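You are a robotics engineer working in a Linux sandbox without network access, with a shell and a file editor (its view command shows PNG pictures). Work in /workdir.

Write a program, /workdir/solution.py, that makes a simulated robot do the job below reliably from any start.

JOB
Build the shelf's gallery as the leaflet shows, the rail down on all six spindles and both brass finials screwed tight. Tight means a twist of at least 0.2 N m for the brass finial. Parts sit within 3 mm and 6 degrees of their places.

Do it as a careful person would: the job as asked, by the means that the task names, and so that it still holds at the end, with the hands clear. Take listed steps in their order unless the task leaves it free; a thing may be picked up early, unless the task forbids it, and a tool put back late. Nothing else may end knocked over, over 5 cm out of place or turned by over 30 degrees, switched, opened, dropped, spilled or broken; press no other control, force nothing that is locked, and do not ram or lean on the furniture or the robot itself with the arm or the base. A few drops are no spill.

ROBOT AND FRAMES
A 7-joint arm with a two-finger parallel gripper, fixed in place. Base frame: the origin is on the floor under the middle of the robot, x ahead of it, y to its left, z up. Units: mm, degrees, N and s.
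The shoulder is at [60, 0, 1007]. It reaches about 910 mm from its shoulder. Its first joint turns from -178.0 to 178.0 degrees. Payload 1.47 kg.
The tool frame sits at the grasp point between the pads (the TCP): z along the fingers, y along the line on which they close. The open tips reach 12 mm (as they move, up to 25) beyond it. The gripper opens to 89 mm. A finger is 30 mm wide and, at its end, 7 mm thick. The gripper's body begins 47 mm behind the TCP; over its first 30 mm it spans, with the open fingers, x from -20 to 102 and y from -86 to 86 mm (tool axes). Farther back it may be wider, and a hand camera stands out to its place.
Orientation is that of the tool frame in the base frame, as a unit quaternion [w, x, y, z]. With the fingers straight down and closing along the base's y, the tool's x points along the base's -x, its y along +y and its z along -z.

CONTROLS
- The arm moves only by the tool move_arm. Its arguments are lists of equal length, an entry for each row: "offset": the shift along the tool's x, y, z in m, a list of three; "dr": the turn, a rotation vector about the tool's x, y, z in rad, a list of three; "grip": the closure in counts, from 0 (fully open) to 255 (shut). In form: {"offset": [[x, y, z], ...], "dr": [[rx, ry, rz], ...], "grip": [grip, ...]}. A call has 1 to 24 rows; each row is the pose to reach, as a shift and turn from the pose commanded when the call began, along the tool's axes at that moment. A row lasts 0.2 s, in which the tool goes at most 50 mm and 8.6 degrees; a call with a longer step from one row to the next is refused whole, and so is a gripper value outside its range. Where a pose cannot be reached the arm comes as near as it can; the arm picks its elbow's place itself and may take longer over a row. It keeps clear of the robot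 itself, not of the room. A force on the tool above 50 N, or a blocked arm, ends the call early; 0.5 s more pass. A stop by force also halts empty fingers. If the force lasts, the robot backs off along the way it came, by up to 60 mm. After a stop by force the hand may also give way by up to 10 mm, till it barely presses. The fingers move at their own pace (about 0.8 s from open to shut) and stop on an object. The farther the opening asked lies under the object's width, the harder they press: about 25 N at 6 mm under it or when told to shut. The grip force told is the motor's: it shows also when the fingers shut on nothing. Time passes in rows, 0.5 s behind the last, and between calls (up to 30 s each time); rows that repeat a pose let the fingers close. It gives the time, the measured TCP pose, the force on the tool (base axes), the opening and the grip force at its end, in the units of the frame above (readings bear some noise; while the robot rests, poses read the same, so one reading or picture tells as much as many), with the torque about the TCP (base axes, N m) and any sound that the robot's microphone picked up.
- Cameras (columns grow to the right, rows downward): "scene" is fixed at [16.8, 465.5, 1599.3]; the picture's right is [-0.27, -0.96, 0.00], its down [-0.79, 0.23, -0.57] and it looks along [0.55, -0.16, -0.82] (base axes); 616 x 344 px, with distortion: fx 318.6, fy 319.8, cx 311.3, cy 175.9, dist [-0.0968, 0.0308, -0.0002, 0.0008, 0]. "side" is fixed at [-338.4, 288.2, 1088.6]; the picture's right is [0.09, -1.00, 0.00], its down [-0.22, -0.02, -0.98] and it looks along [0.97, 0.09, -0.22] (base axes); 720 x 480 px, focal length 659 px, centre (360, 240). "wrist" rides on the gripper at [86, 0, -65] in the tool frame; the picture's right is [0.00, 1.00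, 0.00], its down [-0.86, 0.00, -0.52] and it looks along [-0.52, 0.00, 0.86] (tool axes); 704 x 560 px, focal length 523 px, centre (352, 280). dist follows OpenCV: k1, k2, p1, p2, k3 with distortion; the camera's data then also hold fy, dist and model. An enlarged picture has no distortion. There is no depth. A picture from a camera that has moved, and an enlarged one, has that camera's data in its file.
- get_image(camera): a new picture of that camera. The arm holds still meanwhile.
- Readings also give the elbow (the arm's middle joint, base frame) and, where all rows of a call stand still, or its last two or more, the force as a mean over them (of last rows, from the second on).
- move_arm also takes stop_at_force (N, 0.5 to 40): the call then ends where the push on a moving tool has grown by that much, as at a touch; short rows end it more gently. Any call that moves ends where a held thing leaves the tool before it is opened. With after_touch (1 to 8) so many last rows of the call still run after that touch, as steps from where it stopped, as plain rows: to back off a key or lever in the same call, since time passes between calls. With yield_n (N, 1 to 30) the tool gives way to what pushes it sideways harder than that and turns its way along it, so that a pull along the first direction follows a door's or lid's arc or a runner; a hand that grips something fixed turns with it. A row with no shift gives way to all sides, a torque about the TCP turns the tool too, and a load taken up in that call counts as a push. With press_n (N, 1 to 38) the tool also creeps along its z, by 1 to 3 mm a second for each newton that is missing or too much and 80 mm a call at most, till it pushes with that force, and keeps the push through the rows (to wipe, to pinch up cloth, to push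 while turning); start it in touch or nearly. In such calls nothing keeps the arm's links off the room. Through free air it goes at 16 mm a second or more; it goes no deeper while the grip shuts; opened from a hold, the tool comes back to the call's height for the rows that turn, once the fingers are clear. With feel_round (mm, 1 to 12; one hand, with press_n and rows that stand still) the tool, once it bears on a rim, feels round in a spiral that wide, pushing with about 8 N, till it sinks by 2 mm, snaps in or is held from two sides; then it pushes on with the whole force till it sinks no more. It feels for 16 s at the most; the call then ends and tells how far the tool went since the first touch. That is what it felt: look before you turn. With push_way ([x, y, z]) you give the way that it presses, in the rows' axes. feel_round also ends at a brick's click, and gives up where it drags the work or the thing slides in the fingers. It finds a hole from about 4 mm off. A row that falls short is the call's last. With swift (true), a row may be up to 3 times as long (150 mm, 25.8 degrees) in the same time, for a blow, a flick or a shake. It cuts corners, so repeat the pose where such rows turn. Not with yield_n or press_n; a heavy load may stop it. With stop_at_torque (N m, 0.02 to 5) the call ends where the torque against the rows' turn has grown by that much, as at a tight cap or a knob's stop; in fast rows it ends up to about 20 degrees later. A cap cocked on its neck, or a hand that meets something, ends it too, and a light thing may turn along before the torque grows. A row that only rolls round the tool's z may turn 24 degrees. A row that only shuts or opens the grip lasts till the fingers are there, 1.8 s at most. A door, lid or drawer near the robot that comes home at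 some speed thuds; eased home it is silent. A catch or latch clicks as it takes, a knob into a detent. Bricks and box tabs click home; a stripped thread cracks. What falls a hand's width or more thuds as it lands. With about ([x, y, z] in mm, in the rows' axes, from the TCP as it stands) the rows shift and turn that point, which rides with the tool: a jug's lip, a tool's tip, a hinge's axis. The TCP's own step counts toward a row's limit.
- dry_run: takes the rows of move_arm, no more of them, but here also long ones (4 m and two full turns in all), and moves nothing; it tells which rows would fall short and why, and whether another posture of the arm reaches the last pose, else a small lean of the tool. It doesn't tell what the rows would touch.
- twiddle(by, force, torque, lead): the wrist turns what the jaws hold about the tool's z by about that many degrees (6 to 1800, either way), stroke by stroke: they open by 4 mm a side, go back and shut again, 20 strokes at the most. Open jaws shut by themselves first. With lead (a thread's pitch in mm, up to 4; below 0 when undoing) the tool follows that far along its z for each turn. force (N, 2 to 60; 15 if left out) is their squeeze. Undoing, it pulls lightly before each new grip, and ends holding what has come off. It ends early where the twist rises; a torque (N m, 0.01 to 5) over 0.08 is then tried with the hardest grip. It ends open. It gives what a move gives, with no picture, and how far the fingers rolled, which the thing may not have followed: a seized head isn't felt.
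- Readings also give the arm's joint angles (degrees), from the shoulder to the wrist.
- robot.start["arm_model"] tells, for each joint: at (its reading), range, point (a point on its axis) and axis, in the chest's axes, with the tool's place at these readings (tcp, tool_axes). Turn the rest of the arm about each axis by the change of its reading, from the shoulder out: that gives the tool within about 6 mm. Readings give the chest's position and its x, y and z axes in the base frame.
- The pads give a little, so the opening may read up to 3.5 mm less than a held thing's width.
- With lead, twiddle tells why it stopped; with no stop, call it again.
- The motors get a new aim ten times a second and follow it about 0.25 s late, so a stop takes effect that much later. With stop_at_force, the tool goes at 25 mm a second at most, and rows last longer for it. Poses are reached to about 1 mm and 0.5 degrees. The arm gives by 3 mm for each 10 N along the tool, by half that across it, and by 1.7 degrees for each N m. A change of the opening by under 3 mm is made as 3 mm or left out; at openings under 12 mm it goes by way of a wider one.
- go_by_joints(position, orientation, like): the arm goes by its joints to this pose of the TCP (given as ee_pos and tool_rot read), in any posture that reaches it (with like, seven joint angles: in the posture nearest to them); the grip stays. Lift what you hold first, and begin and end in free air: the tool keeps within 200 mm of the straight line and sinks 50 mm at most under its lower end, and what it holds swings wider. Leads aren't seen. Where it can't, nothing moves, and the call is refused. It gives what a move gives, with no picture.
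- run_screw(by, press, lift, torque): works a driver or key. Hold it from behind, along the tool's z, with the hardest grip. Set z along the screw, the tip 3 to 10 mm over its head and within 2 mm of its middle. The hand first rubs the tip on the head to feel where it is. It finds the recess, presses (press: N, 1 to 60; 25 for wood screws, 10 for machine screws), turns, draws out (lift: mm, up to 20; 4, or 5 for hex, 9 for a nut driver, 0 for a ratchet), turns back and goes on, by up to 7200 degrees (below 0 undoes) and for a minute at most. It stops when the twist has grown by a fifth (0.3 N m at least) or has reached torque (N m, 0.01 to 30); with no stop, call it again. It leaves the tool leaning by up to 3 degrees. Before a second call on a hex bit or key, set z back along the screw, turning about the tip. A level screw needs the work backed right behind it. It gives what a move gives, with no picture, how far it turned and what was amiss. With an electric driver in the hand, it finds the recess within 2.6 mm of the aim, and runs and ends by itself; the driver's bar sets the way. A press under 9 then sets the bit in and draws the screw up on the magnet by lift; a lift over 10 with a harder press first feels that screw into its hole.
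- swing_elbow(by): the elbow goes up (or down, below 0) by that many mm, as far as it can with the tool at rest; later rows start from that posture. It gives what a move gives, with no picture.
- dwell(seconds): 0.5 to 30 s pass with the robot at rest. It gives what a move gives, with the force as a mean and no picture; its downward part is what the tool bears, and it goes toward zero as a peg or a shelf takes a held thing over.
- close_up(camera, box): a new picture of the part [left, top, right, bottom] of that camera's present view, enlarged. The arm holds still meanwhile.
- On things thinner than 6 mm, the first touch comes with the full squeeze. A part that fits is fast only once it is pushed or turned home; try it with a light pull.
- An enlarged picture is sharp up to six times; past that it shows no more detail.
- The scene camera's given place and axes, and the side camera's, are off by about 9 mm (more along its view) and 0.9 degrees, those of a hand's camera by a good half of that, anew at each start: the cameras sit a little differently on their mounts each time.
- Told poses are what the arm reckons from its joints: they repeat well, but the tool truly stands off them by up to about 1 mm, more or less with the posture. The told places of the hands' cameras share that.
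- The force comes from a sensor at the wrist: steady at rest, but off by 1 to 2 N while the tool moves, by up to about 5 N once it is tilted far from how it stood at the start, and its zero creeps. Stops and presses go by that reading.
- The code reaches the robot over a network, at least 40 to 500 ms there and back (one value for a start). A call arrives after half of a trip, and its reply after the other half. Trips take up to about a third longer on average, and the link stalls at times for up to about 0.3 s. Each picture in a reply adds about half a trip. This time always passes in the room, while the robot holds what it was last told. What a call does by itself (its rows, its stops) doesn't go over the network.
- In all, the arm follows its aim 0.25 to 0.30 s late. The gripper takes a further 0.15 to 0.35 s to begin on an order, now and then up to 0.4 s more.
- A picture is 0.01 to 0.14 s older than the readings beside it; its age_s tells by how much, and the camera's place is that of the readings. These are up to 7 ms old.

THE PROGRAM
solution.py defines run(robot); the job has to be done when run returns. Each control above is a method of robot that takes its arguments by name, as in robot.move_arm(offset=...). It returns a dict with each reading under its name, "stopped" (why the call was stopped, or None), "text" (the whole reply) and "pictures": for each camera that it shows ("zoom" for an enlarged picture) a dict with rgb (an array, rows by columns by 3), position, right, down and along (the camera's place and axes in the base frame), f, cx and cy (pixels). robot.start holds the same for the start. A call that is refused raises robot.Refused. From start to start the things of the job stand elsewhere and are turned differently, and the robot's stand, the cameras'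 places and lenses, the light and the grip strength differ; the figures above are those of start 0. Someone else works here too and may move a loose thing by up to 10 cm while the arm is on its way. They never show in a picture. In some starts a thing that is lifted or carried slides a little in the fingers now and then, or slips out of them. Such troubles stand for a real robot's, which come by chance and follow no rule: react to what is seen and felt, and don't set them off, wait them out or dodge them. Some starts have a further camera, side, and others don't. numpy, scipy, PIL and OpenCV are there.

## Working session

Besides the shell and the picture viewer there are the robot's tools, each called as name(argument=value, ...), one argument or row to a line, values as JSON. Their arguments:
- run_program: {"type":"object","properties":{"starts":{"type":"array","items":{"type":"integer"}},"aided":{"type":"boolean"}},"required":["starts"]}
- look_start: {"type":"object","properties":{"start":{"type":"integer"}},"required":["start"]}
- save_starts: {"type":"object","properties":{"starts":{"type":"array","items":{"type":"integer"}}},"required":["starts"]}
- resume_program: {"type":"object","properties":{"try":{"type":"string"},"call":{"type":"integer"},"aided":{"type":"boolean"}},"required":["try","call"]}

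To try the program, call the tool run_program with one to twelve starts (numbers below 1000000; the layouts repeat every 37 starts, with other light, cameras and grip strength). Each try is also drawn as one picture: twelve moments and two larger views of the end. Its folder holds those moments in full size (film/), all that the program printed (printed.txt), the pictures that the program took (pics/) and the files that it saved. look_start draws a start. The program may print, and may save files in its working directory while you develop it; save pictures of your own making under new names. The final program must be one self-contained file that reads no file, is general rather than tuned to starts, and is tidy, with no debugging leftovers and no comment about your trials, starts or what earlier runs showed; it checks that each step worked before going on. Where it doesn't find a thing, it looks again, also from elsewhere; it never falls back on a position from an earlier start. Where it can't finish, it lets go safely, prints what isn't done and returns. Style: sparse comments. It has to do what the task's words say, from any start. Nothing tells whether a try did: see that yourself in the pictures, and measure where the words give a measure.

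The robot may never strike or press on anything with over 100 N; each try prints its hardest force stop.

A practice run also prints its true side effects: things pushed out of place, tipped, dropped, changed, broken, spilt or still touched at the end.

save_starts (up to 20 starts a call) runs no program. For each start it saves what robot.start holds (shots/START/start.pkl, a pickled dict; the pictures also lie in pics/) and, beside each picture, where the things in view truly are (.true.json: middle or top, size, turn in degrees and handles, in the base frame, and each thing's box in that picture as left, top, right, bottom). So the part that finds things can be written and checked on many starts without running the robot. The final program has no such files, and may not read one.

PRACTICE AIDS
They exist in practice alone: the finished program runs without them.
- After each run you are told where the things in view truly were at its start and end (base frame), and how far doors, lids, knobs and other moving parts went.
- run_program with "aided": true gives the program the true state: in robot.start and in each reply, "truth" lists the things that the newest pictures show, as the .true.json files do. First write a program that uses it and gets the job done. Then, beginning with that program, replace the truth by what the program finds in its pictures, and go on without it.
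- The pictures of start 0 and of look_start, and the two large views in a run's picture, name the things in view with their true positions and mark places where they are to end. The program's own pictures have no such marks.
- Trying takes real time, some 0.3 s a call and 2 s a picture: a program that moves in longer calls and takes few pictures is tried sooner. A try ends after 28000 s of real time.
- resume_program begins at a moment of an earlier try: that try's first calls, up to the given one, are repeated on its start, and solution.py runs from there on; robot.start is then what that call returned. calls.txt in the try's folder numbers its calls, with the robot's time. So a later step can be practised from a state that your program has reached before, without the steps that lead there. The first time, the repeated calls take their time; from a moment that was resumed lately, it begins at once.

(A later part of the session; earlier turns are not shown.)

```bash
cd /workdir && cat src/g_scene.py src/h_plan.py
```

```text
class Scene:
    """Where the things are, kept up to date from wrist pictures, and how far the gallery is built."""

    def __init__(self, arm):
        self.arm, self.space = arm, arm.space
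        self.shelf = self.rail = self.leaflet = self.top = None
        self.parts, self.boards = [], []
        self.seated, self.capped, self.railed = set(), set(), False

    def slot(self, k, height=0):
        return self.shelf @ pose(np.eye(3), SLOTS[k] + height * UP)

    def place_of(self, k):
        """Where the middle of the spindle or post of a slot belongs."""
        return self.slot(k, -ROW[k].foot)

    def rail_place(self):
        return shifted(self.shelf, (RAIL_LEVEL + RAIL[:, 2].max()) * UP)

    def finial_place(self, k):
        return self.slot(k, RAIL_LEVEL + np.ptp(RAIL[:, 2]) - FINIAL.foot)

    def lacks(self):
        """Whether something that is still needed has not been found."""
        needed = [ROW[k] for k in range(len(ROW)) if k not in self.seated] + [FINIAL] * (2 - len(self.capped))
        found = [part.kind for part in self.parts]
        return any(found.count(kind) < needed.count(kind) for kind in needed) or (self.rail is None and not self.railed)

    def fixtures(self):
        """Name, pose and shape of all but the loose turned parts; a shape is a box's corners or a kind."""
        out = [('shelf', self.shelf, SHELF)] + [(('rod', k), self.slot(k), ROD) for k in (0, 7)]
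        out += [(('seated', k), self.place_of(k), ROW[k]) for k in self.seated]
        out += [(('finial', k), self.finial_place(k), FINIAL) for k in self.capped]
        if self.railed or self.rail is not None:
            out.append(('rail', self.rail_place() if self.railed else self.rail, RAIL))
        if self.leaflet is not None:
            out += [('leaflet', self.leaflet, LEAFLET), ('sheet', self.leaflet @ SHEET_LEAN, SHEET)]
        for i, (corners, T) in enumerate(self.boards):
            blocks = BARS if corners is RAIL_BOARD else [HOLDER + p for p in HOLDERS]
            out += [(('board', i, j), T, block) for j, block in enumerate([corners] + blocks)]
        return out

    def furnish(self):
        things = self.fixtures() + [(part, part.pose, part.kind) for part in self.parts]
        self.space.solids = {name: Solid(T, shape.points if isinstance(shape, Kind) else shape) for name, T, shape in things}

    def sweep(self, middle, stations):
        """Pictures from high up; a station is a radius and a bearing from middle."""
        views = []
        for radius, offset in stations:
            P = flat(self.arm.model.shoulder) + radius * heading(middle + offset) + self.space.table * UP
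            self.arm.travel(self.arm.aimed(P, 450, middle + offset, 35 if radius > 600 else 25))
            views.append(self.arm.look())
        return views

    def overview(self, wide=False):
        stations = [(490, d) for d in (-38, -13, 13, 38)] + [(690, d) for d in (46, 23, 0, -23, -46)]
        if wide:
            stations = ([(530, d) for d in (-65, -45, -25, 0, 25, 45, 65)] + [(730, d) for d in (68, 52, 36, 18, -18, -36, -52, -68)]
                        + [(400, d) for d in (-40, 0, 40)])
        return self.sweep(bearing(self.shelf[:3, 3] - self.arm.model.shoulder), stations)

    def begin(self):
        """Finds the shelf, learns the camera's mount and the table's height on it, and finds the rest."""
        arm, lens = self.arm, self.arm.lens
        camera = arm.robot.start['pictures']['scene']
        eye, ray = np.array(camera['position']), np.array(camera['along'])
        middle = bearing(eye + ray * (self.space.table - eye[2]) / ray[2] - arm.model.shoulder)
        arm.jump(arm.raised(arm.q, self.space.table + 320))
        views = []
        for station in [(radius, d) for radius in (530, 690) for d in (10, -10, 30, -30, 50, -50, 75, -75)]:
            views += self.sweep(middle, [station])
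            self.shelf, score = find_row(views, self.space.table + SHELF_HEIGHT, (), False)
            if score > 0.8:
                break
        else:
            raise Trouble('the shelf is nowhere to be seen')
        wide = self.overview()
        self.shelf, _ = find_row(wide, self.shelf[2, 3], (), False)
        strip = apply(self.shelf, box(range(-160, 161, 8), (-14, 14), [0]))
        lens.pine = np.median(np.vstack([lookup(v.logs, v.project(strip))[v.sees(strip)] for v in wide]), 0)
        for view in wide:
            view.adopt(lens)
        self.leaflet = find_leaflet(Plan(wide, self.space.table), self.space.table, self.shelf)
        self.furnish()
        close = []
        out = bearing(self.shelf[:3, 1] * np.sign(self.shelf[:3, 1] @ (self.shelf[:3, 3] - arm.model.shoulder)))
        for x, swing, tilt in ((0, -90, 0), (-100, 0, 0), (0, 0, 35), (100, 0, 0), (0, 90, 0)):
            arm.travel(arm.aimed(self.shelf[:3, 3] + x * heading(out + 90), 270, out + swing, tilt))
            close.append(arm.look())
        mount, row, error = calibrate(close, self.shelf)
        if error > 1.2:
            raise Trouble('the pictures of the shelf do not agree')
        lens.mount = mount
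        self.space.table = row[2, 3] - SHELF_HEIGHT
        for view in wide + close:
            view.adopt(lens)
        self.shelf = max((slid(row, [0, 0, 0, deg]) for deg in (0, 180)), key=lambda T: fit_block(close, T, SHELF, 'pine', (2, 1))[1])
        self.top = find_table(Plan(wide, self.space.table), self.space.table)
        self.take_stock(wide)

    def survey(self, wide=False):
        """Looks over the whole table again."""
        views = self.overview(wide)
        if not self.track_shelf(views):
            row, _ = find_row(views, self.space.table + SHELF_HEIGHT, self.seated, self.railed)
            row = row if row[:3, 0] @ self.shelf[:3, 0] > 0 else slid(row, [0, 0, 0, 180])
            self.shelf, self.space.solids = row, {}
            if not self.track_shelf(views):
                raise Trouble('the shelf is not to be found')
        self.audit(views)
        self.take_stock(views)

    def take_stock(self, views):
        table = self.space.table
        plan = Plan(views, table)
        self.leaflet = find_leaflet(plan, table, self.shelf)
        taken = plan.cover(self.shelf, SHELF) | (1 - plan.cover(np.eye(4), np.column_stack([self.top, np.zeros(4)])))
        if self.leaflet is not None:
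            taken |= plan.cover(self.leaflet, LEAFLET * [1.3, 2, 1])
        self.rail = None
        if not self.railed:
            rough = max((plan.match(rail_pattern(plan, z), z, range(180)) for z in table + np.array([10, 28, 95])), key=lambda m: m[1])
            rail, share = fit_rail(views, rough[0])
            self.rail = rail if rough[1] > 0.5 and share > 0.5 else None
        self.boards = find_boards(plan, table, taken, 0 * taken if self.rail is None else plan.cover(self.rail, RAIL * [1, 1.3, 1]))
        self.parts = []
        self.find_loose(views)
        self.boards = [(corners, T if corners is RAIL_BOARD else self.board_way(views, T)) for corners, T in self.boards]
        self.furnish()

    def board_way(self, views, T):
        """A spindle board's pose, turned so that its holders are where spindles stand or holes show."""
        def signs(T):
            holes = apply(T, HOLDERS)
            standing = sum(any(norm(flat(p.centre - P)) < 8 and p.kind.pegged for p in self.parts) for P in holes)
            dark = [lookup(cv2.dilate(v.spots(v.scale(P)), np.ones((7, 7))), v.project(P)) for v in views for P in holes if v.sees(P)]
            return standing + 3 * np.mean(dark or [0])
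        return max((T, slid(T, [0, 0, 0, 180])), key=signs)

    def find_loose(self, views):
        """Renews the loose parts that the pictures cover."""
        known = [(T, shape.rough if isinstance(shape, Kind) else [shape]) for name, T, shape in self.fixtures()
                 if name != 'shelf' and name[0] != 'board']
        found = find_parts(views, known, self.space.table, self.top)

        def same(a, b):
            return norm(a.centre - b.centre) < 18 and a.kind.tint == b.kind.tint

        def covered(part):
            points, itself = apply(part.pose, part.kind.points[::9]), [p for p in self.parts if same(p, part)]
            return sum(v.sees(points).all() and self.space.hidden(v.eye, points, itself).mean() < 0.3 for v in views) >= 2

        kept = [old for old in self.parts if not covered(old) and not any(same(old, new) and covered(new) for new in found)]
        self.parts = kept + [new for new in found if not any(same(old, new) for old in kept) and (covered(new) or len(views) > 4)]
        self.furnish()

    def shelf_contour(self, view, T):
        free = [SLOTS[k] for k in range(1, 7) if k not in self.seated]
        contour = [(*outline(view, T, [SHELF[1::2]], 5), 'pine'), hole_contour(view, T, [] if self.railed else free, HOLE_RADIUS)]
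        for k in (0, 7):
            if k not in self.capped:
                foot = RAIL_LEVEL + 13 if self.railed else RAIL_LEVEL if k in self.seated else 0
                points, normals = outline(view, T, [p + SLOTS[k] for p in ROD.pieces], 2)
                contour.append((points[points[:, 2] > foot + 1], normals[points[:, 2] > foot + 1], 'brass'))
        return visible(view, T, contour, self.space, ['shelf', ('rod', 0), ('rod', 7)])

    def track_shelf(self, views):
        """Refines the shelf's pose; False if it isn't near where it was."""
        start = pose(self.shelf[:3, :3], [*self.shelf[:2, 3], self.space.table + SHELF_HEIGHT])
        T, share = fit(lambda x: slid(start, x), (3, 3, 0.5, 0.7), views, self.shelf_contour, (4, 2, 1, 0.7))
        if share > 0.55:
            self.shelf = T
            self.furnish()
        return share > 0.55

    def standing(self, views, kind, place, skip):
        """How high over a place a part of that kind stands upright, or None."""
        part, share = fit_part(views, Part(kind, place), (4, 2, 1, 0.6), (1.5, 1.5, 4, 4, 4), self.space, skip)
        core = apply(part.pose, box([0], [0], np.linspace(kind.foot, kind.head, 12)[2:-2]))
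        colours = [lookup(v.colour(kind.tint), v.project(core))[v.sees(core) & ~self.space.hidden(v.eye, core, skip)] for v in views]
        off = part.centre - place[:3, 3]
        if share > 0.4 and norm(off[:2]) < 2.5 and angle(part.axis, UP) < 6 and np.mean(np.concatenate(colours + [[0]])) > 0.4:
            return off[2]

    def is_seated(self, views, k):
        height = self.standing(views, ROW[k], self.place_of(k), [('seated', k), ('rod', k)])
        return height is not None and abs(height) < 2.5

    def finial_height(self, views, k):
        """How far the finial on a rod stands above the rail, or None."""
        height = self.standing(views, FINIAL, shifted(self.finial_place(k), 2 * UP), [('finial', k), ('rod', k), 'rail'])
        return None if height is None else height + 2

    def audit(self, views):
        """Takes from the pictures how far the gallery is built."""
        covered = bool(self.capped)
        if len(self.seated) == len(ROW) and not covered:
            rail, share = fit(lambda x: nudged(self.rail_place(), x), (2, 1, 5, 3, 1.5, 0.3), views,
                              lambda view, T: visible(view, T, rail_contour(view, T)[:2]), (6, 3, 1.5, 0.7))
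            covered = share > 0.5
            self.railed = covered and np.abs(apply(rail, RAIL) - apply(self.rail_place(), RAIL))[:, 2].max() < 2.5
        if not covered:
            self.railed = False
            self.seated = {k for k in range(len(ROW)) if self.is_seated(views, k)}
        self.furnish()
        if self.railed:
            self.capped = {k for k in (0, 7) if self.finial_height(views, k) is not None}
            self.furnish()

    def check_gallery(self):
        """Audits the gallery from close by, and returns the pictures."""
        views = []
        for x in sorted((-115, 115), key=lambda x: norm(apply(self.shelf, [x, 0, 0]) - self.arm.pose[:3, 3])):
            for side in (1, -1) if not views else (-1, 1):
                points = apply(self.shelf, box(x + np.linspace(-75, 75, 4), [0], [45]))
                self.arm.travel(self.arm.viewpoint(points, 280, list(self.space.solids), side=UP + side * self.shelf[:3, 1]))
                views.append(self.arm.look())
        if not self.track_shelf(views):
            raise Trouble('the shelf is not where it was')
        self.audit(views)
        return views

    def close_views(self, points, distance, skip, count=2):
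        views = []
        for _ in range(count):
            self.arm.travel(self.arm.viewpoint(points, distance, skip, [v.eye for v in views]))
            views.append(self.arm.look())
        return views

    def inspect(self, part):
        """The part as it shows from close by, with what stands round it."""
        views = self.close_views(apply(part.pose, part.kind.points[::15]), 220, [part])
        self.find_loose(views)
        near = [p for p in self.parts if p.kind is part.kind and norm(p.centre - part.centre) < 45]
        if not near:
            raise Trouble('the %s is not where it was' % part.kind.name)
        part = min(near, key=lambda p: norm(p.centre - part.centre))
        part.pose = fit_part(views, part, (1.5, 0.8, 0.5), space=self.space)[0].pose
        if angle(part.axis, UP) < 6:
            part.pose = pose(np.eye(3), part.centre)
        self.furnish()
        return part

    def inspect_rail(self):
        """Measures the rail from both sides at both ends, and turns its z away from its blind holes."""
        if self.rail is None:
            raise Trouble('the rail is nowhere to be seen')
        views = []
        ends = sorted((-130, 130), key=lambda x: norm(apply(self.rail, [x, 0, 0]) - self.arm.pose[:3, 3]))
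        for x, sides in zip(ends, ((1, -1), (-1, 1))):
            for side in sides:
                points = apply(self.rail, box(x + np.linspace(-60, 60, 7), [0], [0]))
                self.arm.travel(self.arm.viewpoint(points, 260, ['rail'], side=UP + 0.7 * side * np.cross(UP, self.rail[:3, 0])))
                views.append(self.arm.look())
        rail, share = fit_rail(views, self.rail, self.space)
        if share < 0.6 or norm(rail[:3, 3] - self.rail[:3, 3]) > 15:
            raise Trouble('the rail is not where it was')
        darkness = {1: [], -1: []}
        for view in views:
            spots = cv2.dilate(view.spots(view.scale(rail[:3, 3])), np.ones((5, 5)))
            for side in darkness:
                for P in apply(rail, SLOTS[1:-1] + [0, 0, side * 6.5]):
                    if angle(view.eye - P, side * rail[:3, 2]) < 65 and view.sees(P, 8) and not self.space.hidden(view.eye, P[None], ['rail'])[0]:
                        darkness[side].append(lookup(spots, view.project(P)))
        side = max(darkness, key=lambda s: len(darkness[s]))
        if len(darkness[side]) < 3:
            raise Trouble('the faces of the rail do not show')
        holed = np.median(darkness[side]) > 0.12
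        self.rail = nudged(rail, [0, 0, 0, 180]) if holed == (side > 0) else rail
        self.furnish()


HOVER = 55
# Where a part's middle lies on the pads (across them, and back from the tips), and the cost of that.
PADS = [(0, 9, 0), (0, 6, 8), (6, 7, 6), (-6, 7, 6), (9, 5, 16), (-9, 5, 16), (11, 3.5, 30), (-11, 3.5, 30)]
PITCHES = [0] + [sign * deg for deg in (12, 22, 30, 36, 42, 48, 54, 60, 66, 76, 90, 105, 120, 143, 165) for sign in (1, -1)]
SLIGHT_PITCHES = [deg for deg in PITCHES if abs(deg) < 70]
HEADINGS = [turn(UP, deg) for deg in range(0, 360, 15)]


def cheapest(options, rest, slack=8):
    """The best of (cost, option) pairs, where rest(option) gives the rest of the cost and a result."""
    best, least = None, math.inf
    for cost, option in sorted(options, key=lambda o: o[0]):
        if cost + slack >= least:
            break
        more, result = rest(option)
        if cost + more < least:
            best, least = result, cost + more
    return least, best


def way_up(tool):
    """The steepest direction in the plane of the pads."""
    return unit(UP - (UP @ tool[:3, 1]) * tool[:3, 1])


def holding(kind, pitch, x=0, depth=9):
    """The pose in the tool of a turned part whose head leans toward the camera by pitch."""
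    axis = turn([0, 1, 0], -pitch) @ -UP
    return pose(frame(axis, np.array([0.0, 1, 0])), [x, 0, tip_reach(2 * kind.radius) - depth])


def openings(width):
    return [min(width + spare, Arm.FULL) for spare in (14, 9, 6)]


def resting(kind, tilt, spot):
    return pose(turn([0, 1, 0], tilt), spot + kind.resting_height(abs(tilt)) * UP)


class Grasp:
    """The tool's pose on a thing, the opening to come with, the thing's pose in the tool and its width there."""

    def __init__(self, tool, opening, hold, width):
        self.tool, self.opening, self.hold, self.width = tool, opening, hold, width


class Planner:
    """Chooses how to take things and set them down so that the hand stays clear and within reach."""

    def __init__(self, scene):
        self.scene, self.arm, self.space = scene, scene.arm, scene.space

    def passage(self, tool, openings, skip=(), rise=HOVER):
        """The cost of coming down to a pose, and the best of the openings for it."""
        poses = [shifted(tool, d * way_up(tool)) for d in np.linspace(0, rise, int(rise / 14) + 1)]
        clear, best = 0.8, None
        for opening in openings:
            least = math.inf
            for T in poses:
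                least = min(least, self.space.hand_clearance(T, opening, skip))
                if least < clear:
                    break
            else:
                clear, best = least + 0.3, opening
            if least < -6 or clear > 4:
                break
        q = best and self.arm.posture(tool)[0]
        if q is None or self.space.arm_clearance(self.arm.model.frames(q)[0]) < 0:
            return math.inf, None
        return 10 * max(0, 3 - clear) + max(0, 7 - clear) + self.arm.reachable([poses[-1], tool]), best

    def lean_cost(self, tool):
        """A first guess at how awkward a pose is; endless if it is plainly impossible."""
        lean = angle(tool[:3, 2], -UP)
        wrist = norm(apply(tool, [0, 0, -247]) - self.arm.model.shoulder)
        if lean > 80 or wrist > 700:
            return math.inf
        swing = angle(flat(tool[:3, 0]), flat(tool[:3, 3] - self.arm.model.shoulder))
        return 0.3 * lean + 0.05 * swing + 0.3 * max(0, wrist - 630) + 0.6 * abs(90 - angle(tool[:3, 1], UP))

    def setting(self, hold, targets, width, skip=(), rise=HOVER, free=True):
        """The cost and the best pose for a held thing; targets are (cost, pose), and may be free to turn about the vertical."""
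        options = []
        for cost, target in targets:
            if self.arm.lowest(target @ inv(hold), width + 7) > self.space.table:
                outward = unit(flat(target[:3, 3] - self.arm.model.shoulder))
                for R in HEADINGS if free else HEADINGS[:1]:
                    T = turned(target, R, target[:3, 3])
                    # A lying part is easiest to stand up with its head toward the robot.
                    awry = 30 * free * (T[:3, 2] @ outward + norm(T[:2, 2]))
                    options.append((cost + awry + self.lean_cost(T @ inv(hold)), T))
        return cheapest([o for o in options if o[0] < math.inf],
                        lambda T: (self.passage(T @ inv(hold), [width + 7], skip, rise)[0], T))

    def grasp(self, part, targets, pitches, rise=HOVER, skews=(0,), pads=PADS):
        """The cost and the best grasp of a turned part for bringing it to one of the targets."""
        kind, standing = part.kind, abs(part.axis[2]) > 0.94
        holds = [(cost + 0.35 * min(abs(pitch), 66), holding(kind, pitch, x, depth)) for pitch in pitches for x, depth, cost in pads]
        leans = range(0, 180, 15) if standing else (0, 8, -8, 16, -16, 24, -24)
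        options = []
        for axis in [part.axis] if standing or not kind.reversible else [part.axis, -part.axis]:
            level = frame(axis, across(axis) if standing else np.cross(UP, axis))
            for roll, skew in [(deg + half, skew) for skew in skews for deg in ((0,) if skew else leans) for half in (0, 180)]:
                T = pose(level @ turn(UP, roll), part.centre)
                askew = turned(T, turn(UP, skew), part.centre)
                for i, (cost, hold) in enumerate(holds):
                    tool = askew @ inv(hold)
                    if tool[2, 2] < -0.3:
                        options.append((cost + 40 * bool(skew) + self.lean_cost(tool), (tool, T, (i, skew))))
        settings = {}

        def rest(option):
            tool, T, key = option
            width = np.ptp(kind.whole[0]) + 1 if key[1] else 2 * kind.radius
            if settings.get(key) == math.inf or self.arm.lowest(tool, 2 * kind.radius) < self.space.table + 0.8:
                return math.inf, None
            cost, opening = self.passage(tool, openings(width))
            if cost < math.inf and key not in settings:
                settings[key] = self.setting(inv(tool) @ T, targets, width, [part], rise)[0]
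            return cost + settings.get(key, 0), Grasp(tool, opening, inv(tool) @ T, width)

        return cheapest([o for o in options if o[0] < math.inf], rest, 20)

    def rail_grasp(self, targets, least_depth):
        """The cost and the best grasp of the rail, from above, for bringing it to one of the targets."""
        rail, options = self.scene.rail, []
        for roll in range(0, 360, 90):
            _, y, z = (RAIL @ turn([1, 0, 0], roll).T).max(0)
            for x, depth, half in box((0, 25, -25, 50, -50), [d for d in (14, 11, 8, 6, 4.5, 3) if d >= least_depth], (0, 180)):
                hold = pose(turn([0, 1, 0], 180) @ turn(UP, half) @ turn([1, 0, 0], roll), [x, 0, tip_reach(2 * y) - depth + z])
                if (rail @ inv(hold))[2, 2] < -0.55:
                    options.append((300 / depth + 0.5 * abs(x) + self.lean_cost(rail @ inv(hold)), (hold, 2 * y)))

        def rest(option):
            hold, width = option
            cost, opening = self.passage(rail @ inv(hold), openings(width))
            if cost < math.inf:
                cost += self.setting(hold, targets, width, ['rail'], free=False)[0]
            return cost, Grasp(rail @ inv(hold), opening, hold, width)

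        return cheapest([o for o in options if o[0] < math.inf], rest)

    def either_end(self, targets, rail):
        """The rail's targets both ways round, with the cost of turning it that far."""
        return [(cost + 0.2 * angle(T[:3, 0], rail[:3, 0]), T) for cost, target in targets for T in (target, slid(target, [0, 0, 0, 180]))]

    def beds(self, rail):
        """Where to set down a rail that lies badly; the further it then falls toward right side up, the lower the cost.

        Leaning by 42 degrees it falls flat; held upside down over the shelf's edge it can be tipped onto its side.
        """
        scene = self.scene
        levels = [(0, shifted(T, BARS[0][:, 2].max() * UP)) for corners, T in scene.boards if corners is RAIL_BOARD]
        levels.append((25, slid(scene.shelf, [0, 55, 0, 0])))
        options = [(cost + more, T, roll, 2.2) for cost, T in levels
                   for more, roll in ((0, 0), (60, 42), (60, -42), (90, 50), (90, -50), (500, 90), (500, -90), (600, 180))]
        for edge, out in ((SHELF[:, 1].min(), -1), (SHELF[:, 1].max(), 1)):
            for cost, roll, inset in ((150, 121, 4.5), (170, 121, 3), (190, 125, 4), (240, 130, 3)):
                options.append((cost, slid(scene.shelf, [0, edge - out * inset, 0, 0]), out * roll, 1))
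        targets = []
        for cost, level, roll, room in options:
            R = turn([1, 0, 0], roll)
            corner = min(RAIL @ R.T, key=lambda c: c[2])
            T = level @ pose(R, [0, -corner[1] * (room == 1), -corner[2]])
            section = apply(inv(level) @ T, box_edges(RAIL, 8)) * [1.02, room, 1] + 3 * UP
            if abs(roll) < angle(rail[:3, 2], UP) + 20 and self.space.load_clearance(apply(level, section), ['rail']) > 2:
                targets.append((cost, T))
        return self.either_end(targets, rail)

    def spots(self, near, skip=(), count=5):
        """Free places on the table and the shelf where a small part may be set down, each with a cost."""
        scene, shoulder = self.scene, flat(self.arm.model.shoulder)
        middle = bearing(scene.shelf[:3, 3] - shoulder)
        places = [shoulder + r * heading(middle + d) + self.space.table * UP for r in range(420, 661, 30) for d in range(-54, 55, 3)]
        places = [P for P in places if within(scene.top, P) > 50] + list(apply(scene.shelf, box(range(-160, 161, 40), [60], [0])))
        rated = []
        for P in places:
            solids = self.space.near(P, 130, skip)
            low = min([s.distance(P[None] + 5 * UP)[0] for s in solids if s.points[:, 2].max() > P[2] + 2], default=130)
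            high = min([s.distance(P[None] + 40 * UP)[0] for s in solids if s.points[:, 2].max() > P[2] + 30], default=130)
            if low > 28:
                reach = 0.1 * abs(norm(flat(P) - shoulder) - 520) + 0.03 * norm(P - near)
                rated.append((0.3 * max(0, 110 - high) + 0.4 * max(0, 55 - low) + reach, P))
        chosen = []
        for cost, P in sorted(rated, key=lambda r: r[0]):
            if len(chosen) < count and all(norm(P - Q) > 70 for _, Q in chosen):
                chosen.append((cost, P))
        return chosen
```

```bash
cd /workdir && cat src/i_job.py; cat exp/dev.py exp/rail.py exp/fake.py exp/vlib.py; cat build.sh lg
```

```text
class Hand:
    """Takes, carries and sets down things; a kind of None stands for the rail."""

    def __init__(self, planner):
        self.planner, self.scene, self.arm, self.space = planner, planner.scene, planner.arm, planner.space
        self.kind = self.hold = None
        self.width = Arm.FULL

    def carrying(self, kind, hold):
        self.kind, self.hold = kind, hold
        self.arm.load = None if hold is None else apply(hold, kind.points if kind else box_edges(RAIL, 15))

    def hover(self, grasp):
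        self.arm.open_to(grasp.opening)
        self.arm.travel(shifted(grasp.tool, HOVER * way_up(grasp.tool)))
        return self.arm.look()

    def reach_down(self, tool):
        arm, up = self.arm, way_up(tool)
        arm.go(shifted(tool, ((arm.aim[:3, 3] - tool[:3, 3]) @ up) * up))
        if arm.touch(tool):
            if (arm.aim[:3, 3] - tool[:3, 3]) @ up > 2.5:
                raise Trouble('the fingers met something')
            arm.go(shifted(arm.aim, up))

    def close_on(self, tool, grasp, kind):
        """Comes down to a thing, shuts the fingers, checks that it is between them and lifts it."""
        arm = self.arm
        self.width = grasp.width
        self.reach_down(tool)
        arm.open_to(0)
        if not min(grasp.width, 24) - 6 < arm.opening < grasp.width + 2:
            arm.open_to(max(grasp.opening, arm.opening + 7))
            raise Trouble('the fingers did not close on it')
        self.carrying(kind, inv(arm.pose) @ tool @ grasp.hold)
        start = arm.aim
        arm.follow([shifted(start, d * UP) for d in (3, 6, 9, 13, 20, 30, 42, HOVER)])
        self.check_hold()

    def take(self, part, grasp):
        view = self.hover(grasp)
        shift = np.zeros(3)
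        if view.sees(apply(part.pose, part.kind.points)).mean() > 0.5:
            seen, share = fit_part([view], part, (2.5, 1.2, 0.6), (1, 1, 1, 2, 2), self.space)
            shift = seen.centre - part.centre
            if share < 0.4 or norm(shift) > 3.5:
                raise Trouble('the %s has moved' % part.kind.name)
        self.close_on(shifted(grasp.tool, shift), grasp, part.kind)
        self.scene.parts.remove(part)
        self.scene.furnish()

    def take_rail(self, grasp):
        scene = self.scene
        seen, share = fit(lambda x: nudged(scene.rail, x), (0.01, 1, 0.3, 0.3, 0.1, 0.3), [self.hover(grasp)],
                          lambda view, T: visible(view, T, rail_contour(view, T), self.space, ['rail']), (2.5, 1.2, 0.6))
        if share < 0.4 or gap(seen, scene.rail)[0] > 3.5:
            raise Trouble('the rail has moved')
        self.close_on(seen @ inv(grasp.hold), grasp, None)
        scene.rail = None
        scene.furnish()

    def holds(self):
        return self.hold is not None and self.arm.opening > min(self.width, 24) - 8

    def check_hold(self):
        if not self.holds():
            raise Trouble('it slipped out of the fingers')

    def let_go(self, rise=HOVER):
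        arm = self.arm
        arm.open_to(max(self.width, arm.opening - 7) + 7)
        self.carrying(None, None)
        arm.go(shifted(arm.aim, rise * way_up(arm.aim)), 15)

    def measure_hold(self, view):
        """Finds how the thing sits in the fingers; returns whether it has slid."""
        self.check_hold()
        hold, share = fit_held(view, self.kind, self.hold) if self.kind else fit_held_rail(view, self.hold)
        if share < 0.4:
            raise Trouble('it does not show in the fingers')
        slide, twist = gap(self.hold, hold)
        self.carrying(self.kind, hold)
        return slide > 4 or twist > 6

    def carry(self, targets, rise):
        """Brings what is held over the best of the targets, and returns that one."""
        _, target = self.planner.setting(self.hold, targets, self.width, (), rise, self.kind is not None)
        if target is None:
            raise Trouble('no way to set it down')
        self.arm.travel(shifted(target @ inv(self.hold), rise * UP))
        self.check_hold()
        return target

    def line_up(self, place, rise):
        """Holds the thing over its place on the shelf, and returns the tool's pose that puts it there."""
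        arm, scene = self.arm, self.scene
        for _ in range(4):
            targets = [(0, place)] if self.kind else self.planner.either_end([(0, place)], arm.aim @ self.hold)
            target = self.carry(targets, rise)
            view, before = arm.look(), scene.shelf
            astray = self.measure_hold(view)
            if not scene.track_shelf([view]):
                hover = arm.aim
                if not scene.track_shelf(scene.close_views(place[None, :3, 3], 260, list(self.space.solids))):
                    raise Trouble('the shelf is not where it was')
                arm.travel(hover)
            place, target = (scene.shelf @ inv(before) @ T for T in (place, target))
            if not astray:
                return target @ inv(self.hold)
        raise Trouble('it keeps sliding in the fingers')

    def height_over(self, tool):
        return self.arm.pose[2, 3] - tool[2, 3]

    def move_to_height(self, tool, height, force, gently=9):
        """Goes straight up or down to that height over a pose; returns whether it met something."""
        met = self.arm.touch(shifted(self.arm.aim, (tool[2, 3] + height - self.arm.aim[2, 3]) * UP), force, gently)
        self.check_hold()
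        return met

    def land(self, targets, measure=True):
        """Lowers what is held onto the best of the targets, till it touches."""
        arm = self.arm
        target = self.carry(targets, 30)
        if measure and self.measure_hold(arm.look()):
            target = self.carry(targets, 30)
        tool = target @ inv(self.hold)
        arm.go(shifted(tool, 28 * UP))
        self.move_to_height(tool, -8, 2.5, 13)
        return self.height_over(tool)

    def set_down(self, targets, measure=True):
        self.land(targets, measure)
        part = Part(self.kind, self.arm.pose @ self.hold)
        self.let_go()
        self.scene.parts.append(part)
        self.scene.furnish()
        return part

    def lay_rail(self, targets):
        """Sets the rail down; if it leans, the upper finger tips it over."""
        arm = self.arm
        self.land(targets)
        if angle(arm.aim[:3, 2], -UP) > 20:
            arm.open_to(self.width + 4)
            self.carrying(None, None)
            arm.touch(shifted(arm.aim, -14 * unit(flat(arm.aim[:3, 2]))), 6, 14)
        self.let_go()

    def put_away(self):
        """Sets down whatever is held, just as it is held, and takes the hand clear."""
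        arm = self.arm
        if self.holds():
            rise = self.space.table + 110 - arm.lowest(arm.aim)
            if rise < 1 or not arm.touch(shifted(arm.aim, rise * UP), 4, 3):
                T = arm.aim @ self.hold
                foot = (arm.load @ arm.aim[2, :3]).min() + arm.aim[2, 3] - T[2, 3]
                try:
                    spots = [(cost, pose(T[:3, :3], P - foot * UP)) for cost, P in self.planner.spots(T[:3, 3])]
                    self.land(spots if self.kind else self.planner.beds(T), False)
                except Trouble:
                    if self.holds():
                        arm.touch(shifted(arm.aim, (self.space.table - 5 - arm.lowest(arm.aim)) * UP), 2.5)
        if arm.counts == arm.counts_for(0):
            arm.open_to(max(self.width, arm.opening) + 7)
        self.carrying(None, None)
        if arm.lowest(arm.aim) < self.space.table + 130:
            arm.touch(shifted(arm.aim, HOVER * way_up(arm.aim)), 8, 2)


class Job:
    """The steps of the leaflet, each checked, and tried again after a fresh look if it fails."""
    TIGHT = 0.3

    def __init__(self, robot):
        self.space = Space(740)
        self.arm = Arm(robot, self.space)
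        self.scene = Scene(self.arm)
        self.planner = Planner(self.scene)
        self.hand = Hand(self.planner)
        self.rail_ready = False
        self.tight, self.tried = set(), []

    def choose(self, kinds):
        """The loose part to do next; those that gave trouble come last."""
        parts = [part for part in self.scene.parts if part.kind in kinds]
        if not parts:
            raise Trouble('a %s is missing' % kinds[0].name)
        part = min(parts, key=lambda p: (sum(norm(p.centre - P) < 20 for P in self.tried), p.kind is POST,
                                         norm(p.centre - self.arm.pose[:3, 3])))
        self.tried.append(part.centre)
        return part

    def nearest(self, slots, part):
        return min(slots, key=lambda k: norm(self.scene.slot(k)[:3, 3] - part.centre))

    def restage(self, part, step):
        """Sets a part down where it is easier to take: on its foot if that can be done, or else lying."""
        kind, spots = part.kind, self.planner.spots(part.centre, [part])
        cost, grasp, targets = math.inf, None, []
        if not kind.pegged:
            targets = [(cost + abs(tilt) / 2, resting(kind, tilt, P)) for cost, P in spots for tilt in (0, 10, -10)]
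            cost, grasp = self.planner.grasp(part, targets, SLIGHT_PITCHES)
        if cost > 125 + 40 * step:
            lying = [(cost, resting(kind, tilt, P)) for cost, P in spots[:2] for tilt in (76, -76, 104, -104)]
            _, other = self.planner.grasp(part, lying, PITCHES, skews=(0, 30, -30, 50, -50, 90))
            if other:
                grasp, targets = other, lying
        if grasp is None:
            raise Trouble('no way to take the %s' % kind.name)
        self.hand.take(part, grasp)
        return self.hand.set_down(targets, grasp.width == 2 * kind.radius)

    def fetch(self, part, place, rise, pitches, pads=PADS):
        """Takes a part in a grasp that can bring it to its place."""
        for step in range(5):
            part = self.scene.inspect(part)
            _, grasp = self.planner.grasp(part, [(0, place)], pitches, rise, pads=pads)
            if grasp:
                return self.hand.take(part, grasp)
            part = self.restage(part, step)
        raise Trouble('the %s cannot be taken the right way' % part.kind.name)

    def seat_next(self):
        """Puts a spindle in its hole or a post on its rod."""
        arm, scene, hand = self.arm, self.scene, self.hand
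        free = [k for k in range(len(ROW)) if k not in scene.seated]
        part = self.choose([ROW[k] for k in free])
        k = self.nearest([k for k in free if ROW[k] is part.kind], part)
        entry = ROD.head if part.kind is POST else PEGS[-1][0] - part.kind.head
        self.fetch(part, scene.place_of(k), entry + 25, SLIGHT_PITCHES)
        for attempt in range(4):
            tool = hand.line_up(scene.place_of(k), entry + 22)
            arm.go(shifted(tool, (entry + 20) * UP))
            if hand.move_to_height(tool, entry - 5, 3):
                arm.press(**({'feel_round': 4} if attempt else {}))
            if hand.height_over(tool) < entry - 4:
                hand.move_to_height(tool, -6, 5)
            if hand.height_over(tool) < 2:
                break
            hand.move_to_height(tool, entry + 22, 15, 2)
        else:
            raise Trouble('the %s does not go in' % part.kind.name)
        hand.let_go(75)
        scene.seated.add(k)
        scene.furnish()
        points = apply(scene.place_of(k), part.kind.points[::15])
        if not scene.is_seated([arm.look()], k) and not scene.is_seated(scene.close_views(points, 220, [('seated', k)]), k):
            raise Trouble('the %s does not stand in its place' % part.kind.name)

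    def handle_rail(self):
        """Gets the rail to lie ready and, once the row stands, puts it on."""
        scene, planner = self.scene, self.planner
        if len(scene.seated) == len(ROW):
            scene.check_gallery()
            if len(scene.seated) < len(ROW) or scene.railed:
                return scene.survey()
        scene.inspect_rail()
        _, grasp = planner.rail_grasp(planner.either_end([(0, scene.rail_place())], scene.rail), 8)
        self.rail_ready = grasp is not None
        if grasp is None:
            beds = planner.beds(scene.rail)
            _, grasp = planner.rail_grasp(beds, 3)
            if grasp is None:
                self.rail_ready = True
                raise Trouble('no way to take the rail')
            self.hand.take_rail(grasp)
            self.hand.lay_rail(beds)
            scene.survey()
        elif len(scene.seated) == len(ROW):
            self.hand.take_rail(grasp)
            self.mount_rail()

    def mount_rail(self):
        arm, scene, hand = self.arm, self.scene, self.hand
        entry = ROD.head - RAIL_LEVEL
        for along in (0, 2.2, -2.2, 0, 4.5, -4.5, 7, -7):
            tool = shifted(hand.line_up(scene.rail_place(), entry + 15), along * scene.shelf[:3, 0])
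            arm.go(shifted(tool, (entry + 12) * UP))
            torque = arm.torque
            # An end that misses its rod shows as a torque.
            if not hand.move_to_height(tool, entry - 5, 4) and norm(arm.torque - torque) < 0.15:
                hand.move_to_height(tool, -3, 8, 14)
            if hand.height_over(tool) < 2:
                break
            hand.move_to_height(tool, entry + 15, 15, 2)
        else:
            raise Trouble('the rail does not go down')
        hand.let_go()
        scene.railed = True
        scene.furnish()
        scene.check_gallery()
        if not scene.railed:
            raise Trouble('the rail is not down')

    def cap_next(self):
        """Sets a finial on a rod so that its thread catches, and screws it down."""
        arm, scene, hand = self.arm, self.scene, self.hand
        part = self.choose([FINIAL])
        k = self.nearest({0, 7} - scene.capped, part)
        entry = ROD.head - RAIL_LEVEL - np.ptp(RAIL[:, 2])
        self.fetch(part, scene.finial_place(k), HOVER, [0], PADS[:2])
        for attempt in range(5):
            tool = hand.line_up(scene.finial_place(k), entry + 22)
            arm.go(shifted(tool, (entry + 20) * UP))
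            hand.move_to_height(tool, 2, 3, 12)
            arm.press(**({'feel_round': 3} if attempt % 2 else {}))
            if hand.move_to_height(tool, entry + 22, 2.5, 30) and hand.height_over(tool) < entry:
                break
        else:
            raise Trouble('the finial does not catch its thread')
        hand.carrying(None, None)
        scene.capped.add(k)
        scene.furnish()
        self.screw(k)

    def resume_screwing(self, k):
        scene, hand, width = self.scene, self.hand, 2 * FINIAL.radius
        views = scene.check_gallery()
        if k in scene.capped:
            hold, place = holding(FINIAL, 0), shifted(scene.finial_place(k), scene.finial_height(views, k) * UP)
            _, target = self.planner.setting(hold, [(0, place)], width + 7, [('finial', k)])
            if target is None:
                raise Trouble('no way to reach the finial')
            hand.hover(Grasp(target @ inv(hold), width + 14, hold, width))
            hand.width = width
            hand.reach_down(target @ inv(hold))
            self.screw(k)

    def screw(self, k):
        arm, scene = self.arm, self.scene
        for _ in range(4):
            arm.twiddle(1080, force=15, torque=self.TIGHT, lead=1)
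            if arm.stopped:
                break
        twisted = 'torque asked' in arm.stopped
        self.hand.let_go()
        views = scene.close_views(apply(scene.finial_place(k), FINIAL.points[::15]), 200, [('finial', k), ('rod', k)])
        scene.track_shelf(views)
        height = scene.finial_height(views, k)
        if not twisted or height is None or height > 1.5:
            raise Trouble('the finial is not tight')
        self.tight.add(k)

    def undone(self):
        scene = self.scene
        return ([ROW[k].name + ' %d is not in its place' % (k + 1) for k in range(len(ROW)) if k not in scene.seated]
                + ['the rail is not down'] * (not scene.railed)
                + ['finial %d is not tight' % (i + 1) for i, k in enumerate((0, 7)) if k not in self.tight & scene.capped])

    def step(self):
        scene = self.scene
        if not scene.railed and (not self.rail_ready or len(scene.seated) == len(ROW)):
            self.handle_rail()
        elif not scene.railed:
            self.seat_next()
        elif scene.capped - self.tight:
            self.resume_screwing(min(scene.capped - self.tight))
        else:
            self.cap_next()

    def run(self):
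        scene, troubles, stale = self.scene, 0, False
        for _ in range(80):
            try:
                if stale:
                    self.hand.put_away()
                if scene.top is None:
                    scene.begin()
                elif stale:
                    scene.survey()
                if (stale or not scene.seated) and scene.lacks():
                    scene.survey(wide=True)
                stale = False
                self.tight &= scene.capped
                if not self.undone():
                    break
                self.step()
            except (Trouble, self.arm.robot.Refused) as trouble:
                print('looking again:', trouble)
                troubles, stale = troubles + 1, True
                if troubles > 20:
                    break
        try:
            self.hand.put_away()
            self.arm.jump(self.arm.raised(self.arm.q, self.space.table + 250))
        except (Trouble, self.arm.robot.Refused) as trouble:
            print('could not draw back:', trouble)
        print('not done: ' + '; '.join(self.undone()) if self.undone() else 'the gallery is built')


def run(robot):
    Job(robot).run()


import pickle as _pk, functools as _ft, os as _os, time as _tm, traceback as _tb
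np.set_printoptions(suppress=True,precision=2,linewidth=190)
_LOG=open('log.txt','w'); _print=print
def dbg(*a): _print(*a,file=_LOG,flush=True)
_PICS=[]; _N=[0]; _D=[0]; _TRUTH=[None]; _JOB=[None]
def _fmt(x):
    if isinstance(x,Part): return '%s@%s/%.0f'%(x.kind.name,np.round(x.centre,1),angle(x.axis,UP))
    if isinstance(x,Kind): return x.name
    if isinstance(x,Grasp): return 'G(psi%.0f lean%.0f x%.0f z%.0f open%s w%.0f)'%(math.degrees(math.atan2(x.hold[0,2],-x.hold[2,2])),angle(x.tool[:3,2],-UP),x.hold[0,3],x.hold[2,3],x.opening,x.width)
    if isinstance(x,np.ndarray): return 'T%s z%s'%(np.round(x[:3,3],1),np.round(x[:3,2],2)) if x.shape==(4,4) else (str(np.round(x,1)) if x.size<8 else 'arr')
    if isinstance(x,(float,np.floating)): return '%.2f'%x
    if isinstance(x,View): return 'v%d'%x.n
    if isinstance(x,(tuple,list)): return '('+' '.join(map(_fmt,x))+')' if len(x)<7 else 'list%d'%len(x)
    if isinstance(x,(int,str,bool,np.bool_,type(None))): return str(x)
    return '.'
def _trace(cls,name,after=None,quiet=False):
    f=getattr(cls,name) if cls else globals()[name]
    def g(*a,**k):
        if not quiet: dbg('  '*_D[0]+'>',name,*[_fmt(x) for x in a[bool(cls):]])
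        _D[0]+=1; t0=_tm.time()
        try: r=f(*a,**k)
        except Trouble as e: dbg('  '*_D[0]+'!',name,e); raise
        finally: _D[0]-=1
        if r is not None or after: dbg('  '*_D[0]+'<',name,_fmt(r),after(*a) if after else '','%.0fs'%(_tm.time()-t0) if _tm.time()-t0>3 else '')
        return r
    setattr(cls,name,g) if cls else globals().__setitem__(name,g)
class _Robot:
    def __init__(s,r): s.r=r; s.start=r.start; s.Refused=r.Refused
    def __getattr__(s,n):
        def f(**k):
            try: r=getattr(s.r,n)(**k)
            except s.r.Refused as e: dbg('  '*_D[0]+'REFUSED',n,e,np.array(k.get('like',0)),np.array(k.get('position',0)),_JOB[0].arm.q); raise
            _N[0]+=1
            if r.get('truth'): _TRUTH[0]=r['truth']
            if n not in('get_image','go_by_joints','close_up','dry_run') or r.get('stopped'):
                dbg('  '*_D[0]+'#%d'%_N[0],n,len(k.get('grip',[])) or '',{a:b for a,b in k.items() if a not in('offset','dr','grip','position','orientation','like')} or '','p',np.array(r['ee_pos']),'F',np.array(r['wrist_force']),'w',r['width'],(r.get('stopped') or '').replace('the force on the tool changed by as much as was asked; the commanded pose now lies on the row\'s line, as far along as the tool got','TOUCH'),
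                    *([l for l in r['text'].split('\n') if not l.startswith(('time','ee_pos','tool_rot','wrist_force','width','grasp_f','joint','elbow','chest'))] if n=='twiddle' or 'sound' in r['text'] or 'feel_round' in k or 'stop_at_torque' in k else []))
            return r
        return f
_oldlook=Arm.look
def _look(self,*a,**k):
    v=_oldlook(self,*a,**k); v.n=_N[0]; j=_JOB[0]
    _PICS.append(dict(n=v.n,told=v.told,f=v.f,centre=v.centre,opening=v.opening,mount=self.lens.mount,pine=self.lens.pine,q=self.q,hold=j and j.hand.hold,kind=j and j.hand.kind and j.hand.kind.name,width=j and j.hand.width,ready=j and j.rail_ready,tight=j and set(j.tight),shelf=j and j.scene.shelf,seated=j and set(j.scene.seated),truth=_TRUTH[0],
        parts=j and [(p.kind.name,p.pose) for p in j.scene.parts],rail=j and j.scene.rail,railed=j and j.scene.railed,capped=j and set(j.scene.capped),boards=j and [(c is RAIL_BOARD,T) for c,T in j.scene.boards],leaflet=j and j.scene.leaflet,top=j and j.scene.top,table=self.space.table))
    return v
Arm.look=_look
_oldfit=fit
def fit(place,spreads,views,contour,reaches):
    T,share=_oldfit(place,spreads,views,contour,reaches); _LAST[:]=[share,inv(place(np.zeros(len(spreads))))@T,[v.n for v in views][:3]]
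    return T,share
_LAST=[]
def _last(*a): return 'share %.2f d %s r %s %s'%(_LAST[0],_LAST[1][:3,3],np.degrees(rotvec(_LAST[1][:3,:3])),_LAST[2])
def _stock(sc,*a): return 'table %.1f rail %s boards %d leaflet %s parts %s'%(sc.space.table,_fmt(sc.rail),len(sc.boards),sc.leaflet is not None,' '.join(_fmt(p) for p in sc.parts))
def _mh(h,v):
    if not h.kind: return _last()
    return 'still %.2f moved %.2f d %s r %.1f free %s %.1f v%d'%(*fit_held.q[:2],fit_held.q[2][:3,3],np.degrees(rotvec(fit_held.q[2][:3,:3]))[1],fit_held.q[3][:3,3],np.degrees(rotvec(fit_held.q[3][:3,:3]))[1],v.n)
for _n in 'restage seat_next handle_rail mount_rail cap_next resume_screwing screw'.split(): _trace(Job,_n)
for _n in 'set_down lay_rail put_away'.split(): _trace(Hand,_n)
for _n in 'land line_up'.split(): _trace(Hand,_n,None,True)
_trace(Hand,'measure_hold',_mh,True)
_oldclose=Hand.close_on
def _close(self,*a,**k): dbg('  '*_D[0]+'hover fit',_last()); return _oldclose(self,*a,**k)
Hand.close_on=_close
_trace(Scene,'take_stock',_stock,True); _trace(Scene,'track_shelf',_last,True); _trace(Scene,'inspect',_last,True); _trace(Scene,'inspect_rail',lambda s:_fmt(s.rail),True); _trace(Scene,'survey')
_trace(Scene,'audit',lambda s,v:'seated %s railed %s capped %s'%(sorted(s.seated),s.railed,s.capped),True)
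_oldst=Scene.standing
def _st(self,views,kind,*a):
    r=_oldst(self,views,kind,*a)
    if len(views)<3 or kind is FINIAL and r is not None or r is None and _LAST[0]>0.35: dbg('  '*_D[0]+'standing',kind.name,_fmt(r),_last())
    return r
Scene.standing=_st
_trace(None,'fit_rail',None,True)
_trace(None,'calibrate',None,True); _trace(Planner,'grasp',None,True); _trace(Planner,'rail_grasp',None,True)
def print(*a): dbg('PRINT',*a); _print(*a)
def main(job): job.run()
def run(robot):
    t0=_tm.time(); c0=_tm.process_time()
    try: _JOB[0]=Job(_Robot(robot)); main(_JOB[0])
    except Exception: dbg(_tb.format_exc()[-700:]); print(_tb.format_exc().split('\n')[-2][-150:])
    finally: _pk.dump(_PICS,open('pics.pkl','wb')); dbg('END calls',_N[0],'pics',len(_PICS),'real %.0f cpu %.0f'%(_tm.time()-t0,_tm.process_time()-c0))
class _Done(Exception): pass
def _stop(self): raise _Done()
Job.seat_next=_stop
# offline scene from truth
exec(open('exp/vlib.py').read())
exec(open('exp/truth_tab.py').read())
class FakeRobot:
    def __init__(s,n): s.start=pickle.load(open(f'shots/{n}/start.pkl','rb'))
def true_scene(n,fin_off=0):
    arm=Arm(FakeRobot(n),Space(740)); sc=Scene(arm); t=TRUTH[n]
    for name,c,y,tl in t:
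        c=np.array(c,float)
        if 'pine' in name: sc.shelf=pose(turn(UP,y),[c[0],c[1],762])@pose(np.eye(3),[0,-35,0])
        elif 'leaf' in name: sc.leaflet=pose(turn(UP,y),[c[0],c[1],740])@pose(np.eye(3),[0,-96,0])
        elif name=='gallery rail': sc.rail=pose(turn(UP,y),c)
        elif name=='rail board': sc.boards.append((RAIL_BOARD,pose(turn(UP,y),[c[0],c[1],749])))
        elif 'board' in name: sc.boards.append((SPINDLE_BOARD,pose(turn(UP,y),[c[0],c[1],749])))
        else:
            k=FINIAL if 'fin' in name else POST if 'post' in name else WHITE if 'white' in name else GREEN
            T=pose(turn(UP,y+fin_off)@turn([0,1,0],tl),c+[0,0,.5])
            if k is FINIAL: T=T@pose(np.eye(3),[0,0,3.15]); T[2,3]=(749 if c[2]>757 else 740)+k.resting_height(tl)
            sc.parts.append(Part(k,T))
    m=flat(sc.shelf[:3,3]); R=turn(UP,45)
    sc.top=(np.array([[340,-560,0],[1000,-560,0],[1000,560,0],[340,560,0]])@R.T+[60,0,0])[:,:2].astype(np.float32)
    sc.furnish(); return sc
import glob,pickle,sys,time
for f in sorted(glob.glob('/workdir/src/[a-y]_*.py')): exec(compile(open(f).read(),f,'exec'))
sys.path.insert(0,'/workdir')
from mont import mont
np.set_printoptions(suppress=True,precision=2,linewidth=170)
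def draw(view,T,cont,im=None):
    im=view.rgb.copy() if im is None else im
    for pts,nr,_ in cont:
        for u,n in zip(view.project(apply(T,pts)),nr):
            cv2.line(im,tuple((u*16).astype(int)),tuple(((u+3*n)*16).astype(int)),(255,0,255),1,cv2.LINE_AA,4)
    return im
def mkview(p,lens):
    T=p['told']
    v=View(dict(right=T[:3,0],down=T[:3,1],along=T[:3,2],position=T[:3,3],rgb=cv2.imdecode(p['jpg'],1),f=p['f'],cx=p['centre'][0]+.5,cy=p['centre'][1]+.5),lens,p['opening'])
    v.tag=p['tag']; return v
def load(d,tag=None,lens=None): return [mkview(p,lens or Lens()) for p in pickle.load(open(d+'/pics.pkl','rb')) if tag is None or p['tag'].startswith(tag)]
def ba_lens(s):
    M,S=pickle.load(open('/workdir/exp/ba.pkl','rb'))[s]; L=Lens(); L.mount=M
    P=apply(S,box(range(-160,161,20),(20,50,80),[0]))
    L.pine=np.median(np.vstack([lookup(v.logs,v.project(P[v.sees(P)])) for v in load(SETS[s],'holes',L)]),0); return L,S
from tr import truth
SETS={s:f'/workdir/runs/010_start{s}' for s in (1,4,16,20,26,35,7,23,36,19)}; SETS.update({s:f'/workdir/runs/009_start{s}' for s in (12,29)})
def true_row(s):
    b=[x for x in truth(s) if 'pine' in x['name']][0]
    S=pose(turn(UP,b['yaw']),b['centre'][:2]+[762]); return S@pose(np.eye(3),[0,-35,0])
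def rec(d): return {p['n']:p for p in pickle.load(open(d+'/pics.pkl','rb'))}
def rview(d,n,R=None,final=False):
    R=R or rec(d); p=R[n]; q=R[max(R)] if final else p; L=Lens(); L.mount=q['mount']; L.pine=q['pine']; T=p['told']
    v=View(dict(right=T[:3,0],down=T[:3,1],along=T[:3,2],position=T[:3,3],rgb=cv2.imread(sorted(glob.glob(f'{d}/pics/*_wrist.png'),key=lambda f:int(f.split('/')[-1].split('_')[0]))[-len(R):][sorted(R).index(n)])[:,:,::-1].copy(),f=p['f'],cx=p['centre'][0]+.5,cy=p['centre'][1]+.5),L,p['opening'])
    v.n=n; v.rec=p; return v
KINDS={k.name:k for k in (WHITE,GREEN,POST,FINIAL)}
class FakeRobot:
    def __init__(s,n): s.start=pickle.load(open(f'/workdir/shots/{n}/start.pkl','rb'))
def rscene(d,n):
    p=rec(d)[n]; arm=Arm(FakeRobot(0),Space(p['table'])); sc=Scene(arm); arm.lens.mount=p['mount']; arm.lens.pine=p['pine']; arm.q=p['q']; arm.aim=arm.pose=p['told']@inv(CAMERA); arm.opening=p['opening']
    sc.shelf,sc.seated,sc.rail,sc.railed,sc.capped,sc.leaflet,sc.top=(p[k] for k in 'shelf seated rail railed capped leaflet top'.split())
    sc.parts=[Part(KINDS[k],T) for k,T in p['parts']]; sc.boards=[(RAIL_BOARD if r else SPINDLE_BOARD,T) for r,T in p['boards']]; sc.furnish(); return sc
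#!/bin/bash
# ./build.sh            -> final solution.py ; ./build.sh dev [exp/x.py] -> with logging
cd /workdir; cat src/[a-y]_*.py > solution.py
[ "$1" = dev ] && cat exp/dev.py $2 >> solution.py
python3 -m py_compile solution.py && wc -l solution.py
#!/bin/bash
# lg run [from-pattern] : compact log
cut -c1-${W:-200} /workdir/runs/$1/log.txt | grep -v "^  File\|^    *[~^]\|> \(carry\|close_on\|line_up\|let_go\|take\|inspect \)\|< \(carry\|line_up\)" | sed 's/^ *//; s/move_arm //; s/stop_at_force/sf/'
```

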